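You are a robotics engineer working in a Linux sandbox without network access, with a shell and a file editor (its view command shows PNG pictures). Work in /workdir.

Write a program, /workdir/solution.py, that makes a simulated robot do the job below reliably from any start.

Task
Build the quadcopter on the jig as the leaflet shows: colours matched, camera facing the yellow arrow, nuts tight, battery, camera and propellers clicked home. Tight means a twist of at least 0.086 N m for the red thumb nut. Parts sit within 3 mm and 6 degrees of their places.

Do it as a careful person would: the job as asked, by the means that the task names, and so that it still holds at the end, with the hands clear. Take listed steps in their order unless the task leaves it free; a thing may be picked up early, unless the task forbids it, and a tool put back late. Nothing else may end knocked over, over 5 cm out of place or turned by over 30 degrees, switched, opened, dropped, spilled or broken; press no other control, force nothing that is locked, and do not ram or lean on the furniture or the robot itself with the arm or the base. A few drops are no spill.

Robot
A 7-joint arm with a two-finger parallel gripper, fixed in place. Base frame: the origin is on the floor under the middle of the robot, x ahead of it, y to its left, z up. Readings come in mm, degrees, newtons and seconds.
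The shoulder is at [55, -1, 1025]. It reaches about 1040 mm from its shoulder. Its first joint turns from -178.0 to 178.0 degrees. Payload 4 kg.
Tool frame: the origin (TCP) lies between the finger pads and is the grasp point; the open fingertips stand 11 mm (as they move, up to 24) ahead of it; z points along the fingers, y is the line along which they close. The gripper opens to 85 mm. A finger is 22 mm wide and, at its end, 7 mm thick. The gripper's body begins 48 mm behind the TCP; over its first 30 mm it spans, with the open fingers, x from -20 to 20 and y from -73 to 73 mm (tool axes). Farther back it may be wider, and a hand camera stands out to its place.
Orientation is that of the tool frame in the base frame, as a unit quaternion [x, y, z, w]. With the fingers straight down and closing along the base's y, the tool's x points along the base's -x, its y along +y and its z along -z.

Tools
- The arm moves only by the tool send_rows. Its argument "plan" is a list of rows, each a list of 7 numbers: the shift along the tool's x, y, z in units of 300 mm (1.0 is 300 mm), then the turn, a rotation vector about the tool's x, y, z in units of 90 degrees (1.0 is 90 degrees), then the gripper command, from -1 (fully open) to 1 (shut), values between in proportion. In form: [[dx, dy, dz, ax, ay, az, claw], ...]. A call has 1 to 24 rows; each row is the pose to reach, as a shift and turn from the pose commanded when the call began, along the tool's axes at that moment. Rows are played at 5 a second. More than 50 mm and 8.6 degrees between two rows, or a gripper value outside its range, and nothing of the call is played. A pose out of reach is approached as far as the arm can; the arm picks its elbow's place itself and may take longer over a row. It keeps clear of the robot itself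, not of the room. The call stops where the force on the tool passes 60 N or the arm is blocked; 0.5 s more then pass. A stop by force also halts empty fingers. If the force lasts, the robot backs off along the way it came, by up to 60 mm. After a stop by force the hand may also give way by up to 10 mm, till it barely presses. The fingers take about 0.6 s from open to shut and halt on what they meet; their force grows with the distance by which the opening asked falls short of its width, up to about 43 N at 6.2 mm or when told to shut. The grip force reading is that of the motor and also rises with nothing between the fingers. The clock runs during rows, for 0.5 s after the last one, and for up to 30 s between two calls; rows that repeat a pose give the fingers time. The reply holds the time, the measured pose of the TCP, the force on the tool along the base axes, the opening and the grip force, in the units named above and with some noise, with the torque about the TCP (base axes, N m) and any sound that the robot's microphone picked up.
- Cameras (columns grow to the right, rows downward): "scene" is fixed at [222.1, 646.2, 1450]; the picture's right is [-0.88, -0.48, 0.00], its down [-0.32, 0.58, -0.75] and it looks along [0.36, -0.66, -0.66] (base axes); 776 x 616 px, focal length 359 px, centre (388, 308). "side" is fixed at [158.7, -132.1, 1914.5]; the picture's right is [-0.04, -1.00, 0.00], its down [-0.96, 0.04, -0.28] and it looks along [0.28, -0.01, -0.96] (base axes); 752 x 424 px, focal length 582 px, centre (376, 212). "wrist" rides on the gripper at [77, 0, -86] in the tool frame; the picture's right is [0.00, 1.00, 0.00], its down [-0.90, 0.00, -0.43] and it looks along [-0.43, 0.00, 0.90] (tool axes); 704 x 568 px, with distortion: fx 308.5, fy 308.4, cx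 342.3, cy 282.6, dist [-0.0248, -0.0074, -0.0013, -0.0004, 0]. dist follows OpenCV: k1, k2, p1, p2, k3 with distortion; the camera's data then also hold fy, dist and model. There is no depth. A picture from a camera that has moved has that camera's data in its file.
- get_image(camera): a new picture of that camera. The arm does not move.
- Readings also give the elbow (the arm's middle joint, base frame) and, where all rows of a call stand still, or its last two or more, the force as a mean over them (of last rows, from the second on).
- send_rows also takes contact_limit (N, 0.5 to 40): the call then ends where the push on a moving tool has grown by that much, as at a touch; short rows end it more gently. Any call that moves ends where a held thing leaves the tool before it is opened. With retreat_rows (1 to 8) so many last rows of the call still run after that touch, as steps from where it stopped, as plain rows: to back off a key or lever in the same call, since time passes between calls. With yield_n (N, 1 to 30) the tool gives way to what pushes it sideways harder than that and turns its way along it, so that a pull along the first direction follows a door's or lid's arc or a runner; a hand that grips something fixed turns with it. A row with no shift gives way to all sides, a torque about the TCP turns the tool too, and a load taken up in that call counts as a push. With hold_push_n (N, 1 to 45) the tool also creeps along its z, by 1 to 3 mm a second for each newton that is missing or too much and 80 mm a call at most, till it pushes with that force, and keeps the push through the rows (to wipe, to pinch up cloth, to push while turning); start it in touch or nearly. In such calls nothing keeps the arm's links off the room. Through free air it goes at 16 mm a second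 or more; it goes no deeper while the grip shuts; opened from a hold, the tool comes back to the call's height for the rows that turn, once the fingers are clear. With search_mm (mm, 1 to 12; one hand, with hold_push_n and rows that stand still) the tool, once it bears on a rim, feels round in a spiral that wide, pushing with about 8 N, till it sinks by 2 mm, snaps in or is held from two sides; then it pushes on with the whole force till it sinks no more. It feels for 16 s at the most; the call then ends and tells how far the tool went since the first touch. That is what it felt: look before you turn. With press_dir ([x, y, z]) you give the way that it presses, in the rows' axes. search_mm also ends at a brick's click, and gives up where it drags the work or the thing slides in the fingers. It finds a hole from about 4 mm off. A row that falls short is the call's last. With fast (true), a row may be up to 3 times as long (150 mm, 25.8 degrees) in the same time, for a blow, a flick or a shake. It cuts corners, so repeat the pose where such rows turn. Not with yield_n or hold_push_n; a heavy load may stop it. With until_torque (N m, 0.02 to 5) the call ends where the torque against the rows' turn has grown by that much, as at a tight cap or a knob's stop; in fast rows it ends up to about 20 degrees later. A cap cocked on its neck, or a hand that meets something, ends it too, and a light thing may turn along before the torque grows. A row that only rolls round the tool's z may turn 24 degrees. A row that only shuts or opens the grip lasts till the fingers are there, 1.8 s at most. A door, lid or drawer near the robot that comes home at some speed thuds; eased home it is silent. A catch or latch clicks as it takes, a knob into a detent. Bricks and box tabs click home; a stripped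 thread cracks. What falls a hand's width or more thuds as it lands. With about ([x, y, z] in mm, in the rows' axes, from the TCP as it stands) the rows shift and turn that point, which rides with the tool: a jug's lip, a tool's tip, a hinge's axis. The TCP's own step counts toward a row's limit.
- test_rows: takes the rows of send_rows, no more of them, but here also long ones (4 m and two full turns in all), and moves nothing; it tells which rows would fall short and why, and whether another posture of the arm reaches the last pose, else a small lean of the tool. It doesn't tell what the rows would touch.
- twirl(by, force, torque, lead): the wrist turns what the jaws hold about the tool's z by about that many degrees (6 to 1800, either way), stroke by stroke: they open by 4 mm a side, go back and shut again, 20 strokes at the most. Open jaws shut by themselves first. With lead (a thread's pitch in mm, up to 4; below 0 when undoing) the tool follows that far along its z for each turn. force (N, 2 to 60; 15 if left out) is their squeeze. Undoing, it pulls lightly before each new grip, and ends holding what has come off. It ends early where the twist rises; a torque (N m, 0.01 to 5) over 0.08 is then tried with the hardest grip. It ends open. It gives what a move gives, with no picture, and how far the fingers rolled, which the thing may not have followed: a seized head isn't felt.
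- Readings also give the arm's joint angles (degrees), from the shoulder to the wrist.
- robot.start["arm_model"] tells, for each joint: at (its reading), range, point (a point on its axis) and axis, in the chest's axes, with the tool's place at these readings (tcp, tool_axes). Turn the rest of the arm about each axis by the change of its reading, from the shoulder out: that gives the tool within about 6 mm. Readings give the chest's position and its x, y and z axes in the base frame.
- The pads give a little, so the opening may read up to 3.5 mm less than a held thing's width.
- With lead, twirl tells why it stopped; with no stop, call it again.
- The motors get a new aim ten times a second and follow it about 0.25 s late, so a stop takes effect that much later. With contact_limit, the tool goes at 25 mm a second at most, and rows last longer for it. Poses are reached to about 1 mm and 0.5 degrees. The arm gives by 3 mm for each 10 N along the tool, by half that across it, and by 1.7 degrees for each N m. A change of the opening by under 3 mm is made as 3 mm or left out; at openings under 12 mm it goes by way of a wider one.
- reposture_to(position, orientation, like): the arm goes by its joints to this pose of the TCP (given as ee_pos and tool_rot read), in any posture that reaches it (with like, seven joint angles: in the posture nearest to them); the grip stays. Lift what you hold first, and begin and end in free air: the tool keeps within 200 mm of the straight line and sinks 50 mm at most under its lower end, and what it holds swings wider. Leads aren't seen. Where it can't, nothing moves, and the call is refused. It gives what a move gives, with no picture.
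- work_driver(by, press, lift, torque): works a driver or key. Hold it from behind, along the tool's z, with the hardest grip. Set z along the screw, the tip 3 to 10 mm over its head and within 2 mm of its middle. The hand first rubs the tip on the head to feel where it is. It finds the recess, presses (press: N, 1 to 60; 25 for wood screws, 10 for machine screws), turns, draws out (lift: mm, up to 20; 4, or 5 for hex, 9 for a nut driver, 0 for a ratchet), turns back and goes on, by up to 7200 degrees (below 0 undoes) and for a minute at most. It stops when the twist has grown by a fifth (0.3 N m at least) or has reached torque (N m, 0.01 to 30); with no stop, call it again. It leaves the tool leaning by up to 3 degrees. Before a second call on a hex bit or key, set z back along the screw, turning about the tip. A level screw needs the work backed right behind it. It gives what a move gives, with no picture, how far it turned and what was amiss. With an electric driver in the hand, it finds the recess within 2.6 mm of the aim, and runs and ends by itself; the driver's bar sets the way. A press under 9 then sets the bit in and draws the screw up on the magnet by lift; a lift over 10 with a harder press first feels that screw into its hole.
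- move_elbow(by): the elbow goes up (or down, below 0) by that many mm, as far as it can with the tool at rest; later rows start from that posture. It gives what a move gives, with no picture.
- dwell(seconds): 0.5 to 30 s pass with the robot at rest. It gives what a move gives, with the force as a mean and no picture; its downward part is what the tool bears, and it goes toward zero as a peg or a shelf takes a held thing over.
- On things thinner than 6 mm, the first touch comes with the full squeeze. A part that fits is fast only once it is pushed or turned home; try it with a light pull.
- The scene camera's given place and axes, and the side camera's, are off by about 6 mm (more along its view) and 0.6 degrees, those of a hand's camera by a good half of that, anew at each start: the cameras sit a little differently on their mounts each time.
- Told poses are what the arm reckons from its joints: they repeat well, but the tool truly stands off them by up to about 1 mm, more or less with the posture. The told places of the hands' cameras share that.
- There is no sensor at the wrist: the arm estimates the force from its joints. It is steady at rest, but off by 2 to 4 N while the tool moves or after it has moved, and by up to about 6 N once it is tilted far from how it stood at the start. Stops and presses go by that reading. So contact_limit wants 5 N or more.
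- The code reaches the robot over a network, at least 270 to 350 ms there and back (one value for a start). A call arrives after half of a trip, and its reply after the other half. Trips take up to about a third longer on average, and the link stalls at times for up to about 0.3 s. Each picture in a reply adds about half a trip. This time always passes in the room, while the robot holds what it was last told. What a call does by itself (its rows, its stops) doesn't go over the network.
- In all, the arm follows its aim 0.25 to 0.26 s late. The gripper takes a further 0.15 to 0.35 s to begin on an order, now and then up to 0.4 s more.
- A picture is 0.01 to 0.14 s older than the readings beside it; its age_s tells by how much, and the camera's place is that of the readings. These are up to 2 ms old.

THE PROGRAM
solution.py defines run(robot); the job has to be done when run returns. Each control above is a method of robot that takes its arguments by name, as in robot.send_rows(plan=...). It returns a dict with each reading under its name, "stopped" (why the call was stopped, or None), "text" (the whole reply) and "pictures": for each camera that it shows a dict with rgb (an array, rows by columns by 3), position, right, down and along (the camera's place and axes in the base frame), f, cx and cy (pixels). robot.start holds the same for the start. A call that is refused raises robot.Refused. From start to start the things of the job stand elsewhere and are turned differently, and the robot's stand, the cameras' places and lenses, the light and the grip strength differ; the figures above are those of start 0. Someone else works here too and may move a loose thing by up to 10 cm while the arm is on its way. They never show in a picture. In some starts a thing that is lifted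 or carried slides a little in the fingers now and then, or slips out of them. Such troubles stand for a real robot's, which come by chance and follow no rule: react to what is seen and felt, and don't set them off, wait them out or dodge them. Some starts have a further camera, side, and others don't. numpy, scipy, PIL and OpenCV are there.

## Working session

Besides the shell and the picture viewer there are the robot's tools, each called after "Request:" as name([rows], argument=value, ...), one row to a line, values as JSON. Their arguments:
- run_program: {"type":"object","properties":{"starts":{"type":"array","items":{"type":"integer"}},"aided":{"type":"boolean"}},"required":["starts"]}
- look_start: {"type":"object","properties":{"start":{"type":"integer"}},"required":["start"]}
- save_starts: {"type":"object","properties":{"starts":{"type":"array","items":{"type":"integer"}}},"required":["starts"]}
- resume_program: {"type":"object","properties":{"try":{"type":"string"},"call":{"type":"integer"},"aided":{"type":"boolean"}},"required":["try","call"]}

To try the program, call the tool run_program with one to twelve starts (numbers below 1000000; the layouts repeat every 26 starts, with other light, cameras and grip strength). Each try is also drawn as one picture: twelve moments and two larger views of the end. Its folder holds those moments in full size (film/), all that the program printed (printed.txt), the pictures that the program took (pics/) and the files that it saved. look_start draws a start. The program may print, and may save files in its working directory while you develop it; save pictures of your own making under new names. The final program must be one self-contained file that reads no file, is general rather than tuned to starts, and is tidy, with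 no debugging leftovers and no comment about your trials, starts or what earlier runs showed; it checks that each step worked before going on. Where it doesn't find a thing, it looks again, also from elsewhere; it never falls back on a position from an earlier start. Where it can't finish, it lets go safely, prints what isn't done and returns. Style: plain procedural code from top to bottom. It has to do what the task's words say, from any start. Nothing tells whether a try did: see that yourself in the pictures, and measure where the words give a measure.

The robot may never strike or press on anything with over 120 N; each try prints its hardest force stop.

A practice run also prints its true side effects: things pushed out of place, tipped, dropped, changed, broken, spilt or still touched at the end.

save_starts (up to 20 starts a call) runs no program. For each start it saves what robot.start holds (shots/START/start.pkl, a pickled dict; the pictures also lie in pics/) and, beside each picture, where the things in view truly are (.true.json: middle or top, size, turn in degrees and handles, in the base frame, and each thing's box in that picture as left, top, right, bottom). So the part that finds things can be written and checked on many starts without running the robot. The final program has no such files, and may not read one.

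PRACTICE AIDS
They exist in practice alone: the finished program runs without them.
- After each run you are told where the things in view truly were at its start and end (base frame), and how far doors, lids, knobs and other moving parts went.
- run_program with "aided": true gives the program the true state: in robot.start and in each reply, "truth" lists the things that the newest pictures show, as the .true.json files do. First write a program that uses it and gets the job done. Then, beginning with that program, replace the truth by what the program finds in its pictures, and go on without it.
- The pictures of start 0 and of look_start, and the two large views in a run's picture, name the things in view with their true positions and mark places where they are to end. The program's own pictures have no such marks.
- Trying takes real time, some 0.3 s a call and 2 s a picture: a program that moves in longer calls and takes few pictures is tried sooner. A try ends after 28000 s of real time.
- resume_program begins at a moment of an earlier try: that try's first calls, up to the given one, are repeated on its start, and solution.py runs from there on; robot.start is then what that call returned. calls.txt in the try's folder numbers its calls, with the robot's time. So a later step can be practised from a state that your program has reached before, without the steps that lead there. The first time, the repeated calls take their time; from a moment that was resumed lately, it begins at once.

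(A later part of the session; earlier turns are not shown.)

```bash
cd /workdir && cat src/a_*.py src/b_*.py src/d_*.py
```

```text
import functools
import itertools
from types import SimpleNamespace

import cv2
import numpy as np
from scipy.ndimage import distance_transform_edt
from scipy.spatial import ConvexHull, cKDTree
from scipy.spatial.transform import Rotation

UP = np.array([0.0, 0.0, 1.0])


# ---------------------------------------------------------------- poses (4 x 4, mm, degrees)

def pose(at=(0, 0, 0), rot=None):
    T = np.eye(4)
    T[:3, 3] = at
    if rot is not None:
        T[:3, :3] = rot
    return T


def shift(x=0.0, y=0.0, z=0.0):
    return pose((x, y, z))


def turn(x=0.0, y=0.0, z=0.0):
    """The pose that turns by this rotation vector."""
    return pose(rot=cv2.Rodrigues(np.radians([float(x), float(y), float(z)]))[0])


def lifted(T, height):
    return shift(z=height) @ T


def inverse(T):
    return pose(-T[:3, :3].T @ T[:3, 3], T[:3, :3].T)


def apply(T, points):
    return np.asarray(points, float) @ T[:3, :3].T + T[:3, 3]


def unit(v):
    return v / np.maximum(np.linalg.norm(v, axis=-1, keepdims=True), 1e-12)


def rotvec(T):
    return Rotation.from_matrix(T[:3, :3]).as_rotvec(degrees=True)


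def angle_between(a, b):
    return float(np.degrees(np.arccos(np.clip(unit(a) @ unit(b), -1, 1))))


def heading(v):
    return float(np.degrees(np.arctan2(v[1], v[0])))


def apart(A, B):
    """Distance and angle between two poses."""
    return float(np.linalg.norm(A[:3, 3] - B[:3, 3])), float(np.linalg.norm(rotvec(inverse(A) @ B)))


def nudged(T, step):
    """T shifted by step[:3] and turned about its own origin by step[3:], both in the outer axes."""
    return pose(T[:3, 3] + step[:3], turn(*step[3:])[:3, :3] @ T[:3, :3])


def offset(T, origin):
    """The step that nudges origin into T."""
    return np.r_[T[:3, 3] - origin[:3, 3], rotvec(T @ inverse(origin))]


def between(A, B, share):
    return nudged(A, offset(B, A) * share)


# ---------------------------------------------------------------- shapes: unions of convex solids

def solid(corners, paint):
    return np.asarray(corners, float), paint


def prism(outline, z0, z1, paint):
    return solid([(x, y, z) for x, y in outline for z in (z0, z1)], paint)


def block(x0, x1, y0, y1, z0, z1, paint):
    return prism([(x0, y0), (x1, y0), (x1, y1), (x0, y1)], z0, z1, paint)


def lathe(profile, paint, x=0.0, y=0.0, sides=16):
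    """A round solid from (radius, height) pairs."""
    a = np.arange(sides) * 2 * np.pi / sides
    return solid([(x + r * np.cos(t), y + r * np.sin(t), z) for r, z in profile for t in a], paint)


def rod(radius, z0, z1, paint, x=0.0, y=0.0, sides=16):
    return lathe([(radius, z0), (radius, z1)], paint, x, y, sides)


def rounded(half_x, half_y, radius):
    a = np.radians([0, 30, 60, 90])
    return [(sx * (half_x - radius + radius * np.cos(t)), sy * (half_y - radius + radius * np.sin(t)))
            for sx in (-1, 1) for sy in (-1, 1) for t in a]


def moved(T, solids):
    return [(apply(T, corners), paint) for corners, paint in solids]


def make_shape(solids, spacing=2.0):
    """Face planes of every solid, and points along every edge with the two faces that meet there."""
    all_planes, edges = [], []
    for index, (corners, _) in enumerate(solids):
        hull = ConvexHull(corners)
        planes = hull.equations[np.unique(hull.equations.round(5) + 0.0, axis=0, return_index=True)[1]]
        all_planes.append(planes)
        for i, triangle in enumerate(hull.simplices):
            for k, j in enumerate(hull.neighbors[i]):
                n1, n2 = hull.equations[i, :3], hull.equations[j, :3]
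                if j > i and n1 @ n2 < 0.9999:
                    a, b = corners[np.delete(triangle, k)]
                    length = np.linalg.norm(b - a)
                    count = max(1, round(length / spacing))
                    for share in (np.arange(count) + 0.5) / count:
                        edges.append(np.r_[a + (b - a) * share, (b - a) / length, n1, n2, index])
    edges = np.array(edges)
    corners = np.vstack([c for c, _ in solids])
    return {"solids": solids, "paint": np.array([p for _, p in solids]), "corners": corners,
            "planes": np.vstack(all_planes), "first": np.cumsum([0] + [len(p) for p in all_planes[:-1]]),
            "point": edges[:, 0:3], "tangent": edges[:, 3:6], "n1": edges[:, 6:9], "n2": edges[:, 9:12],
            "rim": np.vstack([edges[:, 0:3], corners]), "box": np.array([corners.min(axis=0), corners.max(axis=0)]),
            "radius": float(np.linalg.norm(corners, axis=1).max())}


def cast(shape, origin, rays):
    """First hit of each ray: distance in ray lengths (inf for none), solid and face normal."""
    planes, first = shape["planes"], shape["first"]
    height = planes[:, :3] @ origin + planes[:, 3]
    slope = rays @ planes[:, :3].T
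    slope[np.abs(slope) < 1e-12] = 1e-12
    t = -height / slope
    entering = np.where(slope < 0, t, -np.inf)
    enter = np.maximum.reduceat(entering, first, axis=1)
    leave = np.minimum.reduceat(np.where(slope > 0, t, np.inf), first, axis=1)
    enter = np.where((enter < leave) & (enter > 0), enter, np.inf)
    which = enter.argmin(axis=1)
    reach = enter[np.arange(len(rays)), which]
    return reach, which, planes[(entering == reach[:, None]).argmax(axis=1), :3]


def clearance(shape, points):
    """How far each point lies outside the shape, at least (below zero: inside)."""
    height = points @ shape["planes"][:, :3].T + shape["planes"][:, 3]
    return np.maximum.reduceat(height, shape["first"], axis=1).min(axis=1)
# ---------------------------------------------------------------- the kit's shapes (nose along +y)

CORNERS = (45, 135, 225, 315)
STUD_RADIUS = 42.43
MOTOR_X = 44.0
TABLE = 740.0
ARROW = ((-19.2, 81.2), (19.2, 81.2), (0, 110))


def mirrored(points):
    return [(x, side * y) for x, y in points for side in (1, -1)]


def pillow(half_x, y0, y1, z0, z1, bevel, paint):
    return solid([(x + sx * bevel * (i != 0), y + sy * bevel * (i != 1), z + sz * bevel * (i != 2))
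                  for x, sx in ((-half_x, 1), (half_x, -1)) for y, sy in ((y0, 1), (y1, -1))
                  for z, sz in ((z0, 1), (z1, -1)) for i in range(3)], paint)


def guide(half_length, inner, z0, bend, top, paint):
    """A wall at y = inner with a lead-in at its top."""
    section = ((0, z0), (2.9, z0), (2.9, top), (1.6, top), (0, bend))
    return solid([(x, inner + y, z) for x in (-half_length, half_length) for y, z in section], paint)


def star_solids():
    lobes = [moved(turn(z=a), [prism(rounded(53, 10, 4), 0, 3, "black")])[0] for a in (45, 135)]
    return [prism(rounded(18, 70, 4), 0, 3, "black")] + lobes


def plate_solids():
    solids = star_solids()
    for a in CORNERS:
        solids += moved(turn(z=a), [lathe([(2.5, 3), (2.5, 16.7), (1.2, 20)], "steel", STUD_RADIUS, sides=8),
                                    lathe([(2, 3), (2, 5), (1, 7.6)], "steel", 22, sides=8)])
    return solids


def deck_solids():
    solids = star_solids()
    for a in (0, 180):
        solids += moved(shift(y=-12) @ turn(z=a), [guide(11, 34.5, 3, 9.5, 12, "yellow")])
        solids += moved(turn(z=a + 90), [guide(11, 15.5, 3, 9.5, 12, "yellow")])
    for a in (0, 90, 180, 270):
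        solids += moved(shift(y=55) @ turn(z=a), [guide(13.5, 10.6, 3, 8.4, 10.8, "yellow")])
    return solids


def arm_solids(colour):
    return [prism(mirrored([(-62.5, 5), (-59.5, 8), (-21, 8), (4, 6)]), 0, 5, "black"),
            prism(mirrored([(4, 6), (24, 7.3)]), 0, 5, "black"),
            prism(mirrored([(24, 7.3), (35, 14), (53, 14), (61, 6)]), 0, 5, "black"),
            block(-2, 6.7, -6.5, 6.5, 0.01, 6.8, "black"), rod(10, 5, 12.3, "black", MOTOR_X),
            rod(14, 12.3, 23.4, colour, MOTOR_X, sides=24),
            lathe([(2.5, 23.4), (2.5, 35), (1.8, 36)], "steel", MOTOR_X, sides=8)]


def nut_solids():
    return [rod(5.1, -7, -2, "red"), rod(8.7, -2.3, 7, "red", sides=20),
            rod(3.3, 6, 7.05, "dark", sides=12), rod(2.7, -7.05, -6, "dark", sides=12)]


def battery_solids():
    body = solid([(x, y, z) for x, z in rounded(14.7, 13, 2) for y in (-30.4, 30.4)], "blue")
    cap = [pillow(14.7, 30.4, 34, -13.1, 13.1, 1.2, "dark")]
    return [body] + cap + moved(turn(z=180), cap)


def camera_solids():
    return [pillow(10, -10, 10, -14.4, 14.4, 1.2, "white")] + moved(shift(z=5.1) @ turn(x=-90), [rod(6.6, 10, 18.3, "black")])


def propeller_solids(colour):
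    blade = prism(mirrored([(5, 5.3), (18, 8.1), (33, 9.2), (48, 7.4), (63.5, 3.9)]), -0.5, 0.5, colour)
    pitch = 13 if colour == "green" else -13
    return [rod(7.05, -4, 4, colour)] + [moved(turn(z=a) @ turn(x=pitch), [blade])[0] for a in (0, 180)]


def jig_solids(colours):
    solids = [block(-119, 119, -119, 119, -9.7, 0, "wood"), block(-12.5, 12.5, -66, 66, 0, 10, "grey"),
              prism(ARROW, 0, 0.1, "yellow")]
    solids += [rod(2, 10, 17, "steel", 0, y, 8) for y in (-57, 57)]
    for a, colour in zip(CORNERS, colours):
        solids += moved(turn(z=a), [rod(7, 0, 10, "grey", STUD_RADIUS), block(110.5, 129.5, -18.8, 18.8, 0, 13.3, colour)])
        for side in (0, 180):
            solids += moved(turn(z=a) @ shift(120) @ turn(z=side), [guide(9.5, 15.7, 13.3, 16.5, 20.1, colour)])
    return solids


def leaflet_solids():
    """The leaning sheet with its tan pictures; the origin is the middle of its lower edge."""
    pictures = [[(68, 15), (129, 15), (129, 76), (68, 76)], [(-145, 27), (-84, 9), (-58, 57), (-118, 76)],
                [(-203, 93), (98, 93), (98, 160), (-203, 160)]]
    sheet = solid([(x, y, z) for x in (-211, 211) for y, z in ((0, 0), (150, 260), (190, 0))], "paper")
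    return [sheet] + moved(turn(x=60), [prism(outline, 0, 0.5, "wood") for outline in pictures])


def tip_reach(gap):
    """How far the fingertips stand ahead of the TCP."""
    return np.sqrt(57.5 ** 2 - (gap / 2 - 5.7) ** 2) - 33.7


def finger_solids(gap, room=0.0):
    h, t = gap / 2, tip_reach(gap)
    links = [(11, [(h, t), (h + 7, t), (h + 7, t - 38), (h, t - 38)]),
             (8, [(h + 7, t - 5), (h + 11, t - 7), (h + 13, t - 24), (h + 18, t - 38), (h + 7, t - 38)]),
             (14, [(h + 2, t - 38), (h + 15, t - 38), (h + 35, t - 44), (h + 35, t - 55), (h + 1, t - 55)]),
             (19.5, [(h + 1, t - 47), (h + 15, t - 47), (20, -95), (6, -95)]),
             (14, [(h + 24, t - 47), (h + 36, t - 47), (73, -78), (70, -95), (52, -95)])]
    finger = [solid([(x, y + room * (y > h + 3), z) for y, z in section for x in (-half - room, half + room)], "hand")
              for half, section in links]
    return finger + moved(turn(z=180), finger) + [block(-20, 20, -45, 45, -80, -50, "hand")]


@functools.lru_cache(maxsize=None)
def hand_shape(gap, room=0.0):
    """Fingers, wrist and hand camera in the tool frame, with this much room to the sides."""
    return make_shape(finger_solids(gap, room) + [rod(48, -330, -78, "hand", sides=8), block(40, 102, -24, 24, -125, -72, "hand"),
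                                                  block(40, 100, -50, 50, -190, -125, "hand"),
                                                  block(-66, -40, -24, 24, -130, -80, "hand")], 4.0)
# ---------------------------------------------------------------- the kinds of things

UPRIGHT, OVER = np.eye(4), turn(x=180)
ON_SIDES, ON_ENDS = [turn(y=90), turn(y=-90)], [turn(x=90), turn(x=-90)]
ASIDES = (0, -3.5, 3.5, -7, 7)


def spread_out(points, count):
    return points[np.random.default_rng(0).permutation(len(points))[:count]]


def make_lie(shape, T, key, period):
    """A way of lying on a level top, with points on each paint and beside it as seen from above."""
    T = shift(z=-apply(T, shape["corners"])[:, 2].min()) @ T
    pitch = max(1.2, shape["radius"] / 35)
    axis = np.arange(-shape["radius"] - 6 * pitch, shape["radius"] + 6 * pitch, pitch)
    grid = np.stack(np.meshgrid(axis, axis, [0.0]), -1)[:, :, 0]
    eye = 1e5 * UP
    reach, which, _ = cast(shape, apply(inverse(T), eye), (grid - eye).reshape(-1, 3) @ T[:3, :3])
    paints = np.where(np.isfinite(reach), shape["paint"][which], "").reshape(grid.shape[:2])
    heights = (eye[2] * (1 - np.minimum(reach, 1))).reshape(paints.shape)
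    probes, mark = [], None
    for paint in sorted(set(paints.ravel()) & (set(HUES) | {"black", "white"})):
        outside, nearest = distance_transform_edt(paints != paint, return_indices=True)
        depth = distance_transform_edt(paints == paint)
        points = grid + heights[tuple(nearest)][..., None] * UP
        beside = spread_out(points[(outside >= 2.5) & (outside <= 5)], 40)
        if paint == "white":
            probes.append(("rim", spread_out(points[depth == 1], 40), beside))
            beside = beside[:0]
        probes.append((paint, spread_out(points[depth > 0], 40), beside))
        if paint == key:
            middle = np.linalg.norm(points - points[depth > 0].mean(axis=0), axis=2)
            mark = points.reshape(-1, 3)[(depth - 0.01 * middle).argmax()]
    step = np.clip(400 / shape["radius"], 4, 10)
    return {"pose": T, "probes": probes, "mark": mark, "yaws": np.arange(0, period, step)}


def jaw(centre, across, width, half_length, half_height, bite, cost=0.0, skews=(0,), asides=(0,), frame=UPRIGHT):
    """The grips on two faces, given their middle, the heading of the line between them, their size and the best bite.

    A grip is the tool's pose in the thing's frame. With skew, the pads meet the faces at an angle and square them up;
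    with aside, they take them off their own middle."""
    grips = []
    for flip, pitch, skew, aside in itertools.product((0, 180), range(-180, 180, 5), skews, asides):
        sine, cosine = np.abs(np.sin(np.radians([pitch, 90 - pitch])))
        depth = bite - half_height * cosine - half_length * sine
        hand = shift(*centre) @ frame @ turn(z=across - 90 + flip) @ turn(y=pitch) @ turn(x=180)
        grips.append({"tool": hand @ shift(aside, 0, depth - tip_reach(width)), "skew": hand @ turn(x=skew) @ inverse(hand),
                      "gap": width, "slack": 0.0, "flat": half_length > 0, "bite": bite, "centre": centre,
                      "cost": cost + abs(skew) / 3 + abs(aside) / 6 - 0.01 * inverse(hand)[0, 3]})
    return grips


def make_kind(solids, key, period=360, turns=(), heights=(0,), grips=(), entry=0.0, proud=0.0):
    """key: the paint that gives it away; period: its symmetry; turns: its other ways of lying; heights: what it may lie on;
    entry: how far above its place it can first meet anything; proud: where it rests until it is pressed or screwed home."""
    shape = make_shape(solids, 2.0 if len(grips) else 4.0)
    lies = [make_lie(shape, UPRIGHT, key, period)] + [make_lie(shape, T, key, period if T is OVER else 360) for T in turns]
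    return {"shape": shape, "key": key, "period": period, "lies": lies, "heights": heights,
            "grips": grips, "entry": entry, "proud": proud}


def make_kit():
    ends = jaw((0, 57, 1.5), 0, 36, 11, 1.5, 6, 1.0) + jaw((0, -57, 1.5), 0, 36, 11, 1.5, 6, 1.0)
    studs = [j for a in range(0, 360, 90) for j in jaw(apply(turn(z=a), (0, 30, 10)), a, 65, 0, 6.5, 11, 3.0)]
    walls = jaw((0, 0, 7.5), 0, 36.8, 11, 4.5, 8) + [j for a in (0, 90) for j in jaw((0, 55, 7), a, 27, 11, 3.9, 7, 1.0)]
    bell = [j for a in range(-90, 90, 15) for j in jaw((MOTOR_X, 0, 17.9), a, 28, 0, 5.5, 11, abs(a) / 30)]
    cell = jaw((0, 0, 0), 0, 29.4, 11, 11, 14) + jaw((0, 0, 0), 90, 68, 11, 12, 14, 2.0) + jaw((0, 0, 0), 0, 26, 11, 12, 14, frame=ON_SIDES[0])
    case = (jaw((0, 0, 2), 0, 20, 9, 11, 15) + jaw((0, 4.15, 5.1), 90, 28.3, 4.5, 4.5, 12, 0.5, asides=ASIDES)
            + jaw((0, 0, 0), 0, 28.8, 9, 9, 14, frame=ON_SIDES[0]))
    kit = {"jig": make_kind(jig_solids(("green", "orange") * 2), "green"),
           "leaflet": dict(make_kind(leaflet_solids(), "wood"), berth=12),
           "plate": make_kind(plate_solids(), "black", 180, (), (0, 9, 17),
                              jaw((0, 0, 1.5), 0, 50.3, 0, 1.5, 6) + ends + studs, 7),
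           "deck": make_kind(deck_solids(), "black", 360, (), (0, 9, 17), walls + [dict(j, cost=j["cost"] + 2) for j in ends], 9),
           "nut": make_kind(nut_solids(), "red", 1, [OVER, ON_SIDES[0]], (0, 8.6),
                            [j for a in range(0, 180, 15) for j in jaw((0, 0, 2.3), a, 17.4, 0, 4.7, 8, asides=ASIDES)], 9, 4.5),
           "battery": make_kind(battery_solids(), "blue", 180, ON_SIDES + [OVER], (0, 9), cell, 9, 2.2),
           "camera": make_kind(camera_solids(), "black", 360, ON_SIDES + [OVER, ON_ENDS[0]], (0, 9), case, 8, 1.5)}
    for colour in ("green", "orange"):
        kit[colour + " arm"] = make_kind(arm_solids(colour), colour, 360, ON_ENDS, (0, 9), bell, 17)
        kit[colour + " propeller"] = make_kind(propeller_solids(colour), colour, 180, (), (0, 9, 20),
                                               jaw((0, 0, 0), 90, 14.1, 0, 4, 6.5, skews=range(-24, 25, 4)), 13, 1.5)
    return kit
```

```bash
cd /workdir && cat src/c_*.py src/e_*.py
```

```text
# ---------------------------------------------------------------- pictures

def make_view(picture):
    """A picture with its colours scaled so that the table top is (1, 1, 1)."""
    rgb = picture["rgb"].astype(np.float32)
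    sample = rgb[::4, ::4].reshape(-1, 3)
    top, low = sample.max(axis=1), sample.min(axis=1)
    pale = (top - low < 0.2 * top) & (top > 0.6 * np.percentile(top, 95))
    white = np.median(sample[pale], axis=0) if pale.any() else np.full(3, 200.0)
    level = max(white.mean(), 0.9 * np.percentile(top, 90))
    u, _, v = np.linalg.svd(np.array([picture["right"], picture["down"], picture["along"]]).T)
    return {"rgb": rgb / np.float32(white * level / white.mean()), "told": pose(picture["position"], u @ v),
            "focal": np.array([picture["f"], picture.get("fy", picture["f"])]),
            "centre": np.array([picture["cx"], picture["cy"]]), "dist": picture.get("dist", np.zeros(5)),
            "hidden": np.zeros(rgb.shape[:2], np.uint8), "paints": {}}


def project(view, points):
    """Pixels of points given in the camera's frame."""
    depth = np.maximum(points[..., 2], 1e-3)
    x, y = points[..., 0] / depth, points[..., 1] / depth
    k1, k2, p1, p2, k3 = view["dist"]
    r = np.minimum(x * x + y * y, 3.0)
    scale = 1 + r * (k1 + r * (k2 + r * k3))
    xy, xx, yy = np.clip(x * y, -3, 3), np.minimum(x * x, 3), np.minimum(y * y, 3)
    bent = np.stack([x * scale + 2 * p1 * xy + p2 * (r + 2 * xx), y * scale + p1 * (r + 2 * yy) + 2 * p2 * xy], -1)
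    return np.clip(bent * view["focal"] + view["centre"], -9000, 9000)


def sample(image, pixels):
    flat = pixels.reshape(-1, 2).astype(np.float32)
    count = len(flat)
    grid = np.resize(flat, (count // 256 + 1, 256, 2))
    values = cv2.remap(image, grid, None, cv2.INTER_LINEAR, borderMode=cv2.BORDER_REPLICATE)
    return values.reshape(-1, *image.shape[2:])[:count].reshape(pixels.shape[:-1] + image.shape[2:])


def in_sight(view, pixels):
    rows, columns = view["hidden"].shape
    inside = (pixels[..., 0] > 4) & (pixels[..., 0] < columns - 5) & (pixels[..., 1] > 4) & (pixels[..., 1] < rows - 5)
    return inside & (sample(view["hidden"], pixels) == 0)


HUES = {"red": (-20, 8, 0.35), "orange": (8, 25, 0.5), "wood": (25, 42, 0.22), "yellow": (42, 62, 0.3),
        "green": (85, 165, 0.28), "blue": (200, 245, 0.28)}


def likeness(rgb, paint):
    """From 0 to 1: how well these colours suit a paint."""
    hsv = cv2.cvtColor(np.float32(rgb).reshape(-1, 1, 3), cv2.COLOR_RGB2HSV).reshape(rgb.shape)
    hue, value = hsv[..., 0], hsv[..., 2]
    vivid = hsv[..., 1] * value / (value + 0.06)

    def above(x, limit, soft):
        return np.clip(0.5 + (x - limit) / soft, 0, 1)

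    if paint in HUES:
        low, high, least = HUES[paint]
        off = np.abs((hue - (low + high) / 2 + 180) % 360 - 180)
        return above(-off, (low - high) / 2, 4) * above(vivid, 0.9 * least, 0.12)
    if paint == "black":
        return above(-vivid, -0.25, 0.15) * above(-value, -0.55, 0.25)
    if paint == "dark":
        return above(-value, -0.6, 0.25)
    if paint == "grey":
        return above(-vivid, -0.25, 0.15)
    if paint == "white":
        return above(-vivid, -0.18, 0.1) * above(value, 0.5, 0.25)
    return np.ones_like(value)


# ---------------------------------------------------------------- fitting shapes to edges

def outline(view, shape, T, blockers=()):
    """The shape's edge points that show at pose T (camera frame), with the paint on either side."""
    eye = inverse(T)[:3, 3]
    ray = shape["point"] - eye
    front1, front2 = (shape["n1"] * ray).sum(1) < 0, (shape["n2"] * ray).sum(1) < 0
    crease = front1 & front2 & ((shape["n1"] * shape["n2"]).sum(1) < 0.5)
    index = np.flatnonzero((front1 != front2) | crease)
    index = index[in_sight(view, project(view, apply(T, shape["point"][index])))]
    if len(index):
        index = index[cast(shape, eye, ray[index])[0] > 1 - 0.15 / np.linalg.norm(ray[index], axis=1)]
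    blockers = [(other, inverse(U) @ T) for other, U in blockers]
    for other, local in blockers:
        if len(index):
            index = index[cast(other, apply(local, eye), ray[index] @ local[:3, :3].T)[0] > 0.997]
    if not len(index):
        return None
    ray, tangent = ray[index], shape["tangent"][index]
    across = unit(np.cross(ray, tangent))
    across *= np.sign(((shape["n1"] + shape["n2"])[index] * across).sum(1, keepdims=True) + 1e-9)
    step = across * np.linalg.norm(ray, axis=1, keepdims=True) * 1.2 / view["focal"][0]
    sides = []
    for rays in (ray - step, ray + step):
        reach, which, normal = cast(shape, eye, rays)
        sides.append((np.where(np.isfinite(reach), shape["paint"][which], ""), normal))
    (inner, n_in), (outer, n_out) = sides
    same = inner == outer
    keep = (inner != "") & (inner != "steel") & (outer != "steel") & (~same | ((n_in * n_out).sum(1) < 0.5))
    nearest, behind = np.full(len(index), np.inf), np.full(len(index), "")
    for other, local in blockers:
        reach, which, _ = cast(other, apply(local, eye), (ray + step) @ local[:3, :3].T)
        nearest, behind = np.minimum(reach, nearest), np.where(reach < nearest, other["paint"][which], behind)
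    keep &= (outer != "") | (behind != inner)
    if not keep.any():
        return None
    return {"point": shape["point"][index[keep]], "tangent": tangent[keep], "across": across[keep],
            "inner": inner[keep], "outer": outer[keep], "border": ~same[keep]}


def find_edges(view, edges, T, span):
    """For each edge point the likeliest edge in the picture within span pixels across it."""
    pixel = project(view, apply(T, edges["point"]))
    along = unit(project(view, apply(T, edges["point"] + 0.1 * edges["tangent"])) - pixel)
    normal = along[:, ::-1] * (1, -1)
    outward = project(view, apply(T, edges["point"] + 0.1 * edges["across"])) - pixel
    normal *= np.sign((normal * outward).sum(1, keepdims=True))
    steps = np.arange(-2 * span - 5, 2 * span + 6) / 2
    line = pixel[:, None] + steps[None, :, None] * normal[:, None]
    colours = sum(sample(view["rgb"], line + k * along[:, None]) for k in (-1, 0, 1)) / 3
    slope = np.linalg.norm(colours[:, 5:-3] - colours[:, 3:-5], axis=2)
    inside, outside = colours[:, :-8], colours[:, 8:]
    suits = np.ones_like(slope)
    for paint in set(edges["inner"]):
        rows = edges["inner"] == paint
        suits[rows] = likeness(inside[rows], paint)
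        if paint in ("black", "dark"):
            rows = rows & edges["border"]
            suits[rows] *= outside[rows].max(axis=2) > 1.1 * inside[rows].max(axis=2)
        elif paint != "white":
            suits[rows] *= 1 - 0.7 * likeness(outside[rows], paint) * edges["border"][rows, None]
    for paint in set(edges["outer"]) - {""}:
        rows = edges["outer"] == paint
        suits[rows] *= 0.2 + 0.8 * likeness(outside[rows], paint)
    left, middle, right = slope[:, :-2], slope[:, 1:-1], slope[:, 2:]
    wide = np.linalg.norm(outside - inside, axis=2)[:, 1:-1]
    sharp = np.clip((middle / (wide + 1e-6) - 0.25) / 0.1, 0, 1)
    strength = np.where((middle >= left) & (middle > right), suits[:, 1:-1] * sharp * middle / (middle + 0.05), 0)
    strength *= (middle > 0.02) & in_sight(view, line[:, 5:-5])
    steps = steps[5:-5]
    best = (strength * np.exp(-0.5 * (steps / span) ** 2)).argmax(axis=1)
    rows = np.arange(len(best))
    a, b, c = left[rows, best], middle[rows, best], right[rows, best]
    where = steps[best] + 0.25 * np.clip((c - a) / np.maximum(2 * b - a - c, 1e-9), -1, 1)
    weight = strength[rows, best] * np.where(edges["border"], 1.0, 0.4)
    return pixel + where[:, None] * normal, normal, np.where(strength[rows, best] > 0.15, weight, 0.0)


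def as_seen(view, edges, T):
    """Those edge points that the picture bears out, each moved to where exactly it shows."""
    target, normal, weight = find_edges(view, edges, T, 2)
    here, beside = (project(view, apply(T, edges["point"] + k * edges["across"])) for k in (0, 1))
    way = ((target - here) * normal).sum(1) / np.maximum(((beside - here) * normal).sum(1), 0.1)
    return {key: values[weight > 0] for key, values in dict(edges, point=edges["point"] + way[:, None] * edges["across"]).items()}


def fit_edges(edges_at, views, place, spread, spans):
    """Least squares over the pictures. In camera k the pose is T = place(x, k) and edges_at(T, k) show; x has the prior spread.

    Returns x and the share of the outline that lies on edges."""
    spread = np.asarray(spread, float)
    x, support = np.zeros(len(spread)), 0.0
    for span in spans:
        found = []
        for k, view in enumerate(views):
            T = place(x, k)
            edges = edges_at(T, k)
            if edges:
                found.append((k, edges, *find_edges(view, edges, T, span)))
        if not found:
            return x, 0.0

        def misses(y):
            return np.concatenate([((project(views[k], apply(place(y, k), edges["point"])) - target) * normal).sum(1)
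                                   for k, edges, target, normal, _ in found])

        weight = np.concatenate([f[4] for f in found])
        border = np.concatenate([f[1]["border"] for f in found])
        miss = misses(x)
        jacobian = np.stack([(misses(x + 0.01 * e) - miss) / 0.01 for e in np.eye(len(x))], axis=1)
        step = np.zeros(len(x))
        for scale in np.array([0.6, 0.4, 0.25, 0.2, 0.2]) * span:
            robust = weight / (1 + ((miss + jacobian @ step) / max(scale, 0.6)) ** 2) ** 2
            step = -np.linalg.solve(jacobian.T @ (jacobian * robust[:, None]) + np.diag(spread ** -2),
                                    jacobian.T @ (robust * miss) + x / spread ** 2)
        x = x + step
        support = float(((np.abs(miss + jacobian @ step) < 1.0) & (weight > 0))[border].sum() / max(border.sum(), 20))
    return x, support
# ---------------------------------------------------------------- finding things in pictures

PRINTED = {"blue": 35, "wood": 13}  # paints that bear print, and its width in pixels


def cover(view, mask, solids, T, margin):
    """Marks where these solids show at pose T (camera frame)."""
    for corners, _ in solids:
        points = apply(T, corners)
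        if points[:, 2].max() > 10:
            hull = cv2.convexHull(np.int32(project(view, points).round()))
            cv2.fillConvexPoly(mask, hull, 1)
            cv2.polylines(mask, [hull], True, 1, 2 * margin + 1)


def paint_map(view, paint, others=()):
    """How well each pixel suits a paint that none of the other things accounts for; nan where hidden."""
    if paint not in view["paints"]:
        if paint == "rim":
            grey = cv2.GaussianBlur(view["rgb"].mean(axis=2), (0, 0), 0.8)
            values = np.minimum(np.hypot(*np.gradient(grey)) / 0.03, 1)
        else:
            values = likeness(view["rgb"], paint)
        if paint in PRINTED:
            values = cv2.morphologyEx(values, cv2.MORPH_CLOSE, np.ones((PRINTED[paint],) * 2))
        view["paints"][paint] = np.uint8(255 * values)
    taken = np.zeros_like(view["hidden"])
    for other in others:
        solids = [s for s in other["kind"]["shape"]["solids"] if s[1] == paint or (paint == "black" and s[1] in ("grey", "dark"))]
        cover(view, taken, solids, inverse(view["pose"]) @ other["pose"], 2)
    values = np.float32(view["paints"][paint] * (1 - taken)) / 255
    values[view["hidden"] > 0] = np.nan
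    values[[0, -1]] = values[:, [0, -1]] = np.nan
    return values


def shown(views, maps, points):
    """The mean of the maps at these places, the nearer pictures counting more; nan where none shows them."""
    total, weights = np.zeros(points.shape[:-1], np.float32), np.zeros(points.shape[:-1], np.float32)
    for view, values in zip(views, maps):
        T = np.float32(inverse(view["pose"]))
        local = np.float32(points) @ T[:3, :3].T + T[:3, 3]
        value = sample(values, project(view, local))
        weight = np.where(np.isnan(value), 0, (400 / np.linalg.norm(local, axis=-1)) ** 4)
        total += np.nan_to_num(value) * weight
        weights += weight
    return total / np.where(weights > 0.03, weights, np.nan)


def colour_scores(views, maps, probes, poses):
    """From 0 to 1 for each pose: every paint is where it should be and not beside it."""
    scores = np.ones(len(poses))
    for paint, inside, beside in probes:
        points = np.vstack([inside, beside]) @ poses[:, :3, :3].transpose(0, 2, 1) + poses[:, None, :3, 3]
        values = shown(views, maps[paint], points)
        seen = np.isfinite(values)
        on, off = (np.nansum(values[:, part], axis=1) / np.maximum(seen[:, part].sum(axis=1), 1 + least)
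                   for part, least in ((slice(len(inside)), 0.7 * len(inside)), (slice(len(inside), None), 0)))
        scores *= np.maximum(on - 0.7 * off, 0.02) ** (1 / len(probes))
    return scores


def guesses(kind, lies, views, others, area, count):
    """So many likely poses for each way of lying, with the key paint over the area (points on the table), best first."""
    paints = {paint for lie in lies for paint, _, _ in lie["probes"]}
    maps = {paint: [paint_map(view, paint, others) for view in views] for paint in paints}
    best = []
    for lie in lies:
        marks = np.vstack([area + (height + lie["mark"][2]) * UP for height in kind["heights"]])
        suits = np.nan_to_num(shown(views, maps[kind["key"]], marks))
        marks = marks[suits > 0.35]
        turned = np.float32([turn(z=yaw) @ pose(-lie["mark"]) for yaw in lie["yaws"]])
        poses = np.repeat(turned[None], len(marks), axis=0)
        poses[..., :3, 3] += marks[:, None]
        poses = poses.reshape(-1, 4, 4)
        for stride, keep in ((4, 3000), (1, 600)):
            probes = [(paint, inside[::stride], beside[::stride]) for paint, inside, beside in lie["probes"]]
            scores = np.concatenate([[]] + [colour_scores(views, maps, probes, poses[i:i + 2000])
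                                            for i in range(0, len(poses), 2000)])
            order = np.argsort(-scores)[:keep]
            poses, scores = poses[order], scores[order]
        distinct = []
        for score, T in zip(scores, poses):
            if score < 0.2 or len(distinct) == count:
                break
            if not any(np.linalg.norm((T - U)[:3, 3]) < 4 + kind["shape"]["radius"] / 5 and T[:3, 1] @ U[:3, 1] > 0.95
                       for _, U in distinct):
                distinct.append((score, T))
        best += [(score, pose(T[:3, 3]) @ turn(z=heading(np.float64(T[:3, 0]))) @ lie["pose"]) for score, T in distinct]
    return sorted(best, key=lambda guess: -guess[0])


def fit_pose(kind, views, T, spread, spans, others=()):
    """The pose near T that fits the pictures' edges, and the share of its outline that they bear out."""
    shape = kind["shape"]
    near = [o for o in others
            if np.linalg.norm((o["pose"] - T)[:3, 3]) < o["kind"]["shape"]["radius"] + shape["radius"] + 30]
    cameras = [inverse(view["pose"]) for view in views]
    blockers = [[(o["kind"]["shape"], camera @ o["pose"]) for o in near] for camera in cameras]
    x, support = fit_edges(lambda U, k: outline(views[k], shape, U, blockers[k]), views,
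                           lambda x, k: cameras[k] @ nudged(T, x), spread, spans)
    return nudged(T, x), support


def best_views(views, point, count):
    """The nearest pictures that show a place."""
    seeing = [v for v in views if in_sight(v, project(v, apply(inverse(v["pose"]), [point])))[0]]
    return sorted(seeing, key=lambda v: np.linalg.norm(v["pose"][:3, 3] - point))[:count]


def patch(T, x0, x1, y0, y1, pitch):
    """A grid of points on the table, laid out along T's axes."""
    points = apply(T, np.stack(np.meshgrid(np.arange(x0, x1, pitch), np.arange(y0, y1, pitch), [0]), -1).reshape(-1, 3))
    points[:, 2] = TABLE
    return points


def levelled(kind, T):
    """The nearest pose in which the thing lies level, that way of lying, and how far T is tilted from it."""
    lie = max(kind["lies"], key=lambda lie: (T @ inverse(lie["pose"]))[2, 2])
    up = (T @ inverse(lie["pose"]))[:3, 2]
    tilt = angle_between(up, UP)
    return nudged(T, np.r_[0, 0, 0, unit(np.cross(up, UP)) * tilt]), lie, tilt


def refine(kind, views, T, others, spans=(7, 4, 2, 2)):
    """Fits a pose freely, and takes the thing to lie level where that suits the pictures as well."""
    T, support = fit_pose(kind, views, T, (3, 3, 3, 4, 4, 4), spans, others)
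    level, _, tilt = levelled(kind, T)
    if tilt < 15:
        level, level_support = fit_pose(kind, views, level, (2, 2, 2, 0.01, 0.01, 3), (3, 2, 2), others)
        if level_support > support - 0.04:
            return level, level_support
    return T, support


def settle(kind, views, T, others, heights):
    """A thing that lies level at about one of these heights is taken to lie just there."""
    level, _, tilt = levelled(kind, T)
    rise = min((TABLE + height - lowest(kind["shape"], level) for height in heights), key=abs)
    if tilt > 2.5 or abs(rise) > 2.3:
        return T
    return fit_pose(kind, views, lifted(level, rise), (1, 1, 0.005, 0.01, 0.01, 1), (4, 2, 2), others)[0]


def locate(kind, views, others, area, lies, expected=()):
    """The best pose of such a thing over the area and how well the edges bear it out; None if there is none."""
    best = (0.0, None, 0.0)
    for T in list(expected) + [guess[1] for guess in guesses(kind, lies, views, others, area, 6 if len(lies) == 1 else 3)]:
        near = best_views(views, T[:3, 3], 3)
        T, support = refine(kind, near, T, others)
        _, lie, _ = levelled(kind, T)
        maps = {paint: [paint_map(view, paint, others) for view in near] for paint, _, _ in lie["probes"]}
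        score = colour_scores(near, maps, lie["probes"], (T @ inverse(lie["pose"]))[None])[0]
        DEBUG.append((round(score, 2), round(support, 2), T))  #D
        afloat = np.abs(lowest(kind["shape"], T) - TABLE - np.array(kind["heights"])).min()
        merit = support * min(score + 0.3, 0.75) * (1 - min(0.015 * afloat ** 2, 0.15))
        if merit > best[0]:
            best = (merit, T, support)
    return best[1:]
```

```bash
cd /workdir && cat src/f_*.py src/g_*.py
```

```text
# ---------------------------------------------------------------- reach and room

UPPER_ARM, FOREARM, WRIST_TO_TCP = 420.8, 314.4, 309.5
OPEN = 85.0
HOVER = 40.0


def wrapped(angle):
    return (angle + 180) % 360 - 180


def lean_of(T):
    return float(np.degrees(np.arccos(np.clip(-T[2, 2], -1, 1))))


def joints_for(job, T):
    """Joint angles with the elbow straight up, for the nearest reach there is; and the wrist's distance."""
    wrist = T[:3, 3] - WRIST_TO_TCP * T[:3, 2] - job.shoulder
    span = np.linalg.norm(wrist)
    inner = np.degrees(np.arccos(np.clip([(UPPER_ARM ** 2 + FOREARM ** 2 - span ** 2) / (2 * UPPER_ARM * FOREARM),
                                          (UPPER_ARM ** 2 + span ** 2 - FOREARM ** 2) / (2 * UPPER_ARM * span)], -1, 1)))
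    swing, lift, elbow = heading(wrist), np.degrees(np.arccos(wrist[2] / span)) - inner[1], 180 - inner[0]
    hand = (turn(z=swing) @ turn(y=lift + elbow))[:3, :3].T @ T[:3, :3]
    twist = wrapped(2 * heading(hand[:2, 2])) / 2
    hand = turn(z=-twist)[:3, :3] @ hand
    bend, roll = heading(hand[[2, 0], 2]), heading(hand[1, [1, 0]])
    return np.array([swing, lift, 0, elbow, -twist, bend, wrapped(180 - roll)]), span


def tool_for(job, joints):
    swing, lift, _, elbow, twist, bend, roll = joints
    return (pose(job.shoulder) @ turn(z=swing) @ turn(y=lift) @ shift(z=UPPER_ARM) @ turn(y=elbow) @ shift(z=FOREARM)
            @ turn(z=-twist) @ turn(y=bend) @ shift(z=WRIST_TO_TCP) @ turn(z=180 - roll))


def reachable(job, T, spare=1.0):
    joints, span = joints_for(job, T)
    return 244 + 4 * spare < span < 731 - 7 * spare and abs(joints[5]) < 115 - 5 * spare and abs(joints[6]) < 172 - 17 * spare


def distance(shape, T, other, U, limit):
    """The least distance between two shapes, counted up to limit."""
    least = limit
    if np.linalg.norm((T - U)[:3, 3]) < shape["radius"] + other["radius"] + limit:
        for a, b, relative in ((shape, other, inverse(U) @ T), (other, shape, inverse(T) @ U)):
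            low, high = b["box"] + [[-limit], [limit]]
            middle, half = apply(relative, a["box"].mean(axis=0)), np.abs(relative[:3, :3]) @ (a["box"][1] - a["box"][0]) / 2
            if (middle - half > high).any() or (middle + half < low).any():
                return limit
            points = apply(relative, a["rim"])
            points = points[((points > low) & (points < high)).all(axis=1)]
            if len(points):
                least = min(least, clearance(b, points).min())
    return least


def lowest(shape, T):
    return float((shape["corners"] @ T[2, :3]).min() + T[2, 3])


def in_the_way(shape, T, things, room):
    """The first of the things that comes nearer than room to the shape, or None."""
    for thing in things:
        need = room + thing["kind"].get("berth", 0)
        if distance(shape, T, thing["kind"]["shape"], thing["pose"], max(need, 0.1)) < need:
            return thing
    return None


def moving_shapes(job, T):
    shapes = [(hand_shape(round(job.gap)), T)]
    return shapes + [(job.held["kind"]["shape"], T @ job.in_hand)] if job.held else shapes


def others(job, *but):
    return [t for t in job.things if t["pose"] is not None and not any(t is b for b in but)]


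# ---------------------------------------------------------------- moving

def take_in(job, reply):
    job.reply, job.gap = reply, float(np.clip(reply["finger_gap"], 0, OPEN))
    job.tool = pose(reply["ee_pos"], Rotation.from_quat(reply["tool_rot"]).as_matrix())
    heard = reply.get("heard", "")
    job.clicked = (job.clicked or "snap" in heard or "click" in heard) and "pop" not in heard
    log_reply(job, reply)  #D
    return reply


def line(A, B, step=40.0, turn_step=7.0):
    length, angle = apart(A, B)
    count = int(np.ceil(max(length / step, angle / turn_step, 1)))
    return [between(A, B, (i + 1) / count) for i in range(count)]


def rows_for(job, path):
    steps = [inverse(job.aim) @ T for T in path]
    return [np.r_[S[:3, 3] / 300, rotvec(S) / 90, job.claw].tolist() for S in steps]


def check_hold(job):
    """Raises where the fingers have lost their load, which then counts as dropped right below."""
    if job.held and (job.gap < job.grip["gap"] - 4 or job.reply["gripper_force"] < 10):
        if take_in(job, job.robot.dwell(seconds=1.0))["finger_gap"] < 2.5:
            thing, T = job.held, job.tool @ job.in_hand
            thing["pose"], thing["dropped"] = shift(z=TABLE - lowest(thing["kind"]["shape"], T)) @ T, True
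            job.held = None
            raise RuntimeError(f"the {thing['name']} slipped out of the fingers")


def play(job, path, **options):
    """Runs through the poses. Returns False where the arm stopped on the way."""
    for first in range(0, len(path), 18):
        part = path[first:first + 18]
        reply = take_in(job, job.robot.send_rows(plan=rows_for(job, part), **options))
        arrived = not reply["stopped"] and apart(job.tool, part[-1])[0] < 8 and apart(job.tool, part[-1])[1] < 4
        job.aim = between(part[-1], job.tool, 0.3) if arrived else job.tool
        check_hold(job)
        if not arrived:
            return False
    return True


def move(job, goal):
    for _ in range(2):
        if play(job, line(job.aim, goal)):
            return
        if job.reply["stopped"]:
            break
    raise RuntimeError(f"the arm stopped on its way: {job.reply['stopped']}")


def feel_to(job, goal, force=6.0):
    """Goes slowly, and stops at a touch. Returns how far short of the goal the tool is."""
    start = job.aim
    play(job, line(start, goal, 4.0), contact_limit=force)
    return float((goal - job.tool)[:3, 3] @ unit((goal - start)[:3, 3]))


def press(job, force, **options):
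    """Pushes straight down with this force."""
    rows = [[0, 0, 0, 0, 0, 0, job.claw]] * 10
    take_in(job, job.robot.send_rows(plan=rows, hold_push_n=force, press_dir=(-job.aim[2, :3]).tolist(), **options))
    job.aim = job.tool


def ease_off(job, left=4.0):
    """Lowers the arm's push on whatever it bears on to what may be left, in steps too small to turn it into a pull."""
    for _ in range(8):
        job.aim, push = job.tool, job.reply["contact_force"][2]
        if push > left:
            take_in(job, job.robot.send_rows(plan=rows_for(job, [lifted(job.aim, 0.3 * (push - left) + 1)] * 3)))
    job.aim = job.tool


def draw_back(job):
    """Takes the fingers out along the tool. Some of a push may still be in the commanded pose, so the aim is taken anew."""
    ease_off(job)
    play(job, line(job.aim, job.aim @ shift(z=-HOVER)))
    job.aim = job.tool


def set_gap(job, gap):
    job.claw = float(np.clip(1 - 2 * gap / OPEN, -1, 1))
    take_in(job, job.robot.send_rows(plan=[[0, 0, 0, 0, 0, 0, job.claw]]))


def sweep(job, A, B):
    """Poses along the straight line, with the hand turning the way that the last joint allows."""
    ends = []
    for T in (A, B):
        tilt = unit(np.cross(-UP, T[:3, 2])) * lean_of(T)
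        joints = job.reply["joint angles"] if apart(T, job.tool)[1] < 1 and T is A else joints_for(job, T)[0]
        near = joints[0] + joints[6] - joints[4] * np.cos(np.radians(joints[5]))
        ends.append(np.r_[T[:3, 3], tilt, near + wrapped(heading((turn(*-tilt) @ T)[:3, 0]) - near)])
    change = ends[1] - ends[0]
    count = int(np.ceil(max(np.linalg.norm(change[:3]) / 40, (np.linalg.norm(change[3:6]) + abs(change[6])) / 7.5, 1)))
    return [pose(x[:3]) @ turn(*x[3:6]) @ turn(z=x[6]) @ turn(x=180) for x in np.linspace(*ends, count + 1)[1:]]


def swing(job, A, B):
    """Poses along the way on which all joints turn evenly."""
    first, last = joints_for(job, A)[0], joints_for(job, B)[0]
    count = int(np.ceil(np.abs(last - first).max() / 5))
    stops = [A] + [tool_for(job, joints) for joints in np.linspace(first, last, count + 1)[1:-1]] + [B]
    return [T for U, V in zip(stops, stops[1:]) for T in line(U, V, 45.0, 8.0)]


def raised(job, T, floor):
    """T drawn back along the tool until the hand and its load are above floor."""
    rise = floor - min(lowest(shape, U) for shape, U in moving_shapes(job, T))
    return T @ shift(z=max(rise, 0) / T[2, 2])


def midway(job, bearing, height):
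    """The upright tool over the near part of the table."""
    return pose(job.shoulder * (1, 1, 0)) @ turn(z=bearing) @ shift(440, 0, TABLE + height) @ turn(x=180)


def route(job, goal):
    """A low way to the goal that is clear of all known things and doesn't flip the wrist, if need be by the middle of the table."""
    obstacles = others(job, job.held)
    for room in (12, 3, -1):
        for floor in TABLE + np.array([45, 60, 80, 120, 180, 280]):
            start, end = raised(job, job.aim, floor), raised(job, goal, floor)
            middle = raised(job, midway(job, heading(unit(start[:3, 3] - job.shoulder) + unit(end[:3, 3] - job.shoulder)), 0), floor)
            for way, stops in itertools.product((sweep, swing), ([start, end], [start, middle, end])):
                across = [T for A, B in zip(stops, stops[1:]) for T in way(job, A, B)]
                path = line(job.aim, start) + across + line(end, goal)
                joints = np.array([joints_for(job, T)[0] for T in [start] + across])
                flips = (np.abs(np.diff(joints[:, 5])) > 25).any()
                fine = (T for A, B in zip([start] + across, across) for T in line(A, B, 15.0, 8.0))
                if not flips and all(reachable(job, T, 0) for T in path[2:]) and not any(
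                        lowest(shape, U) < floor - 15 or in_the_way(shape, U, obstacles, room)
                        for T in fine for shape, U in moving_shapes(job, T)):
                    return path
    return None


def unwind(job):
    """Takes the hand high over the table, and the arm back to its usual posture."""
    start, home = raised(job, job.aim, TABLE + 60), midway(job, heading(job.aim[:3, 3] - job.shoulder), 300)
    play(job, line(job.aim, start) + line(start, pose(home[:3, 3], start[:3, :3])))
    take_in(job, job.robot.reposture_to(position=home[:3, 3].tolist(), orientation=Rotation.from_matrix(home[:3, :3]).as_quat().tolist(),
                                        like=joints_for(job, home)[0].tolist()))
    job.aim = job.tool
    check_hold(job)


def travel(job, goal):
    joints = np.abs(job.reply["joint angles"])
    path = route(job, goal) if joints[2] < 70 and joints[4] < 110 else None
    if path is None:
        unwind(job)
        path = route(job, goal)
    if path is None:
        raise RuntimeError("no free way")
    for first in range(0, len(path), 18):
        if not play(job, path[first:first + 18]):
            raise RuntimeError(f"the arm stopped on its way: {job.reply['stopped']}")
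        if abs(job.reply["joint angles"][2]) > 25:
            take_in(job, job.robot.move_elbow(by=150))
# ---------------------------------------------------------------- looking

def mount_view(job, view):
    """Gives a picture its camera's place, and hides the hand and the leaflet in it."""
    view["pose"] = view["tool"] @ job.camera
    view["hidden"][:] = 0
    cover(view, view["hidden"], finger_solids(view["gap"]), inverse(job.camera), 4 if job.jig else 20)
    if job.leaflet:
        cover(view, view["hidden"], job.leaflet["kind"]["shape"]["solids"][:1], inverse(view["pose"]) @ job.leaflet["pose"], 4)
    return view


def look(job):
    view = make_view(job.robot.get_image(camera="wrist")["pictures"]["wrist"])
    view["gap"], view["tool"] = job.gap, pose(job.tool[:3, 3], view["told"][:3, :3] @ job.told_camera[:3, :3].T)
    log_view(job, view)  #D
    return mount_view(job, view)


def viewpoint(job, point, far, lean, yaw=0.0, aside=0.0):
    """The tool's pose, leaning away from the shoulder, that has the point in the free part of the picture."""
    hand = turn(z=heading(point - job.shoulder)) @ turn(y=-lean) @ turn(z=yaw) @ turn(x=180)
    return pose(point) @ hand @ pose(-apply(job.camera, (aside, -0.15 * far, far)))


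def look_from(job, poses):
    views = []
    for T in poses:
        travel(job, T)
        views.append(look(job))
    return views


def free_viewpoints(job, point, far, yaw=0.0, asides=(-55, 55)):
    """Places side by side from which the point can be seen, or none."""
    hand = hand_shape(round(job.gap))
    for more in (0, 40, 100):
        for lean in (12, 0, 25, -12, 38, 50):
            poses = [viewpoint(job, point, far + more, lean, yaw, aside) for aside in asides]
            if all(reachable(job, T) and lowest(hand, T) > TABLE + 50 and not in_the_way(hand, T, others(job), 15) for T in poses):
                return sorted(poses, key=lambda T: apart(T, job.aim)[0])
    return []


def look_at(job, point, far=175.0, yaw=0.0):
    set_gap(job, OPEN)
    return look_from(job, free_viewpoints(job, point, far, yaw))


def survey(job, offset_angle):
    """Pictures of the whole table in front of the robot, a far row and a near row."""
    def spot(radius, bearing):
        return apply(pose(job.shoulder * (1, 1, 0)) @ turn(z=bearing + offset_angle), (radius, 0, TABLE))

    far = [viewpoint(job, spot(630, bearing), 380, 30) for bearing in range(-52, 100, 24)]
    near = [viewpoint(job, spot(390, bearing), 350, 8) for bearing in range(84, -60, -33)]
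    poses = far + near if heading(job.aim[:3, 3]) < 20 else far[::-1] + near[::-1]
    return look_from(job, poses)


def calibrate(job, J):
    """Looks at the jig from all round, and fits its pose together with the camera's place on the hand."""
    stands = ((-125, 0), (-60, 0), (0, 32), (0, -8), (60, 0), (125, 0))
    poses = [viewpoint(job, J[:3, 3], 225, lean, yaw) for yaw, lean in stands]
    views = look_from(job, [T for T in poses if reachable(job, T, 0.5)])
    return fit_mount(job, J, views)


def fit_mount(job, J, views):
    def place(x, k):
        return inverse(nudged(views[k]["tool"], x[12 + 6 * k:18 + 6 * k]) @ nudged(job.camera, x[6:12])) @ nudged(J, x[:6])

    spread = [5, 5, 0.1, 0.02, 0.02, 2] + [3, 3, 3, 0.4, 0.4, 0.4] + [0.3, 0.3, 0.3, 0.04, 0.04, 0.04] * len(views)
    x, support = fit_edges(lambda T, k: outline(views[k], job.kit["jig"]["shape"], T), views, place, spread, (14, 9, 5, 3, 2, 2))
    log("calibration", support, x[:12], np.abs(x[12:].reshape(-1, 6)).max(axis=0))  #D
    if support < 0.4:
        raise RuntimeError("the jig isn't seen well enough")
    job.camera = nudged(job.camera, x[6:12])
    return nudged(J, x[:6])


def find_jig(job, views):
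    """The jig's pose, by its board and cradles. A part may hide the arrow, so bare wood at one end tells as much."""
    kind = job.kit["jig"]
    lie = dict(kind["lies"][0], probes=[probe for probe in kind["lies"][0]["probes"] if probe[0] != "yellow"])
    found = guesses(kind, [lie], views, [], patch(np.eye(4), 0, 900, -750, 750, 5), 1)
    if not found or found[0][0] < 0.5:
        raise RuntimeError("the jig isn't seen")
    near = best_views(views, found[0][1][:3, 3], 3)
    J, _ = fit_pose(kind, near, found[0][1], (9, 9, 0.1, 0.01, 0.01, 4), (8, 5, 3))
    arrow = np.random.default_rng(0).dirichlet((2, 2, 2), 200) @ np.c_[ARROW, np.zeros(3)]
    maps = [paint_map(view, "yellow") - paint_map(view, "wood") for view in near]
    log("arrow", found[0][0], [np.nan_to_num(shown(near, maps, apply(T, arrow))).mean() for T in (J, J @ turn(z=180))])  #D
    return max((J, J @ turn(z=180)), key=lambda T: np.nan_to_num(shown(near, maps, apply(T, arrow))).sum())


def find_leaflet(job, views):
    kind = job.kit["leaflet"]
    facing = dict(kind["lies"][0], yaws=heading(job.bench[:3, 0]) + np.arange(150, 211, 2))
    found = guesses(kind, [facing], views, [job.jig], patch(job.bench, -350, 350, -480, -180, 7), 1)
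    if not found or found[0][0] < 0.4:
        raise RuntimeError("the leaflet isn't seen")
    return fit_pose(kind, best_views(views, found[0][1][:3, 3], 3), found[0][1], (9, 9, 0.1, 0.01, 0.01, 4), (12, 8, 5, 3))[0]


def find_bench(job, views):
    """Finds the jig and the leaflet behind it. The bench's frame is the jig's, with y towards the robot."""
    J = calibrate(job, find_jig(job, views))
    job.bench = J if J[:3, 1] @ (job.shoulder - J[:3, 3]) > 0 else J @ turn(z=180)
    job.jig = {"name": "jig", "kind": job.kit["jig"], "pose": J, "placed": True}
    L = find_leaflet(job, [mount_view(job, view) for view in views])
    job.leaflet = {"name": "leaflet", "kind": job.kit["leaflet"], "pose": L, "placed": True}
    job.things, job.survey = [job.jig, job.leaflet], [mount_view(job, view) for view in views]


def start_job(robot):
    start = robot.start
    joints = np.array(start["arm_model"]["point"]) + start["chest position"]
    job = SimpleNamespace(robot=robot, kit=make_kit(), things=[], jig=None, leaflet=None, survey=[], held=None, in_hand=None,
                          claw=-1.0, clicked=False, shoulder=np.r_[joints[0, :2], joints[1, 2]])
    take_in(job, start)
    job.aim = job.tool
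    job.camera = job.told_camera = inverse(job.tool) @ make_view(start["pictures"]["wrist"])["told"]
    return job
```

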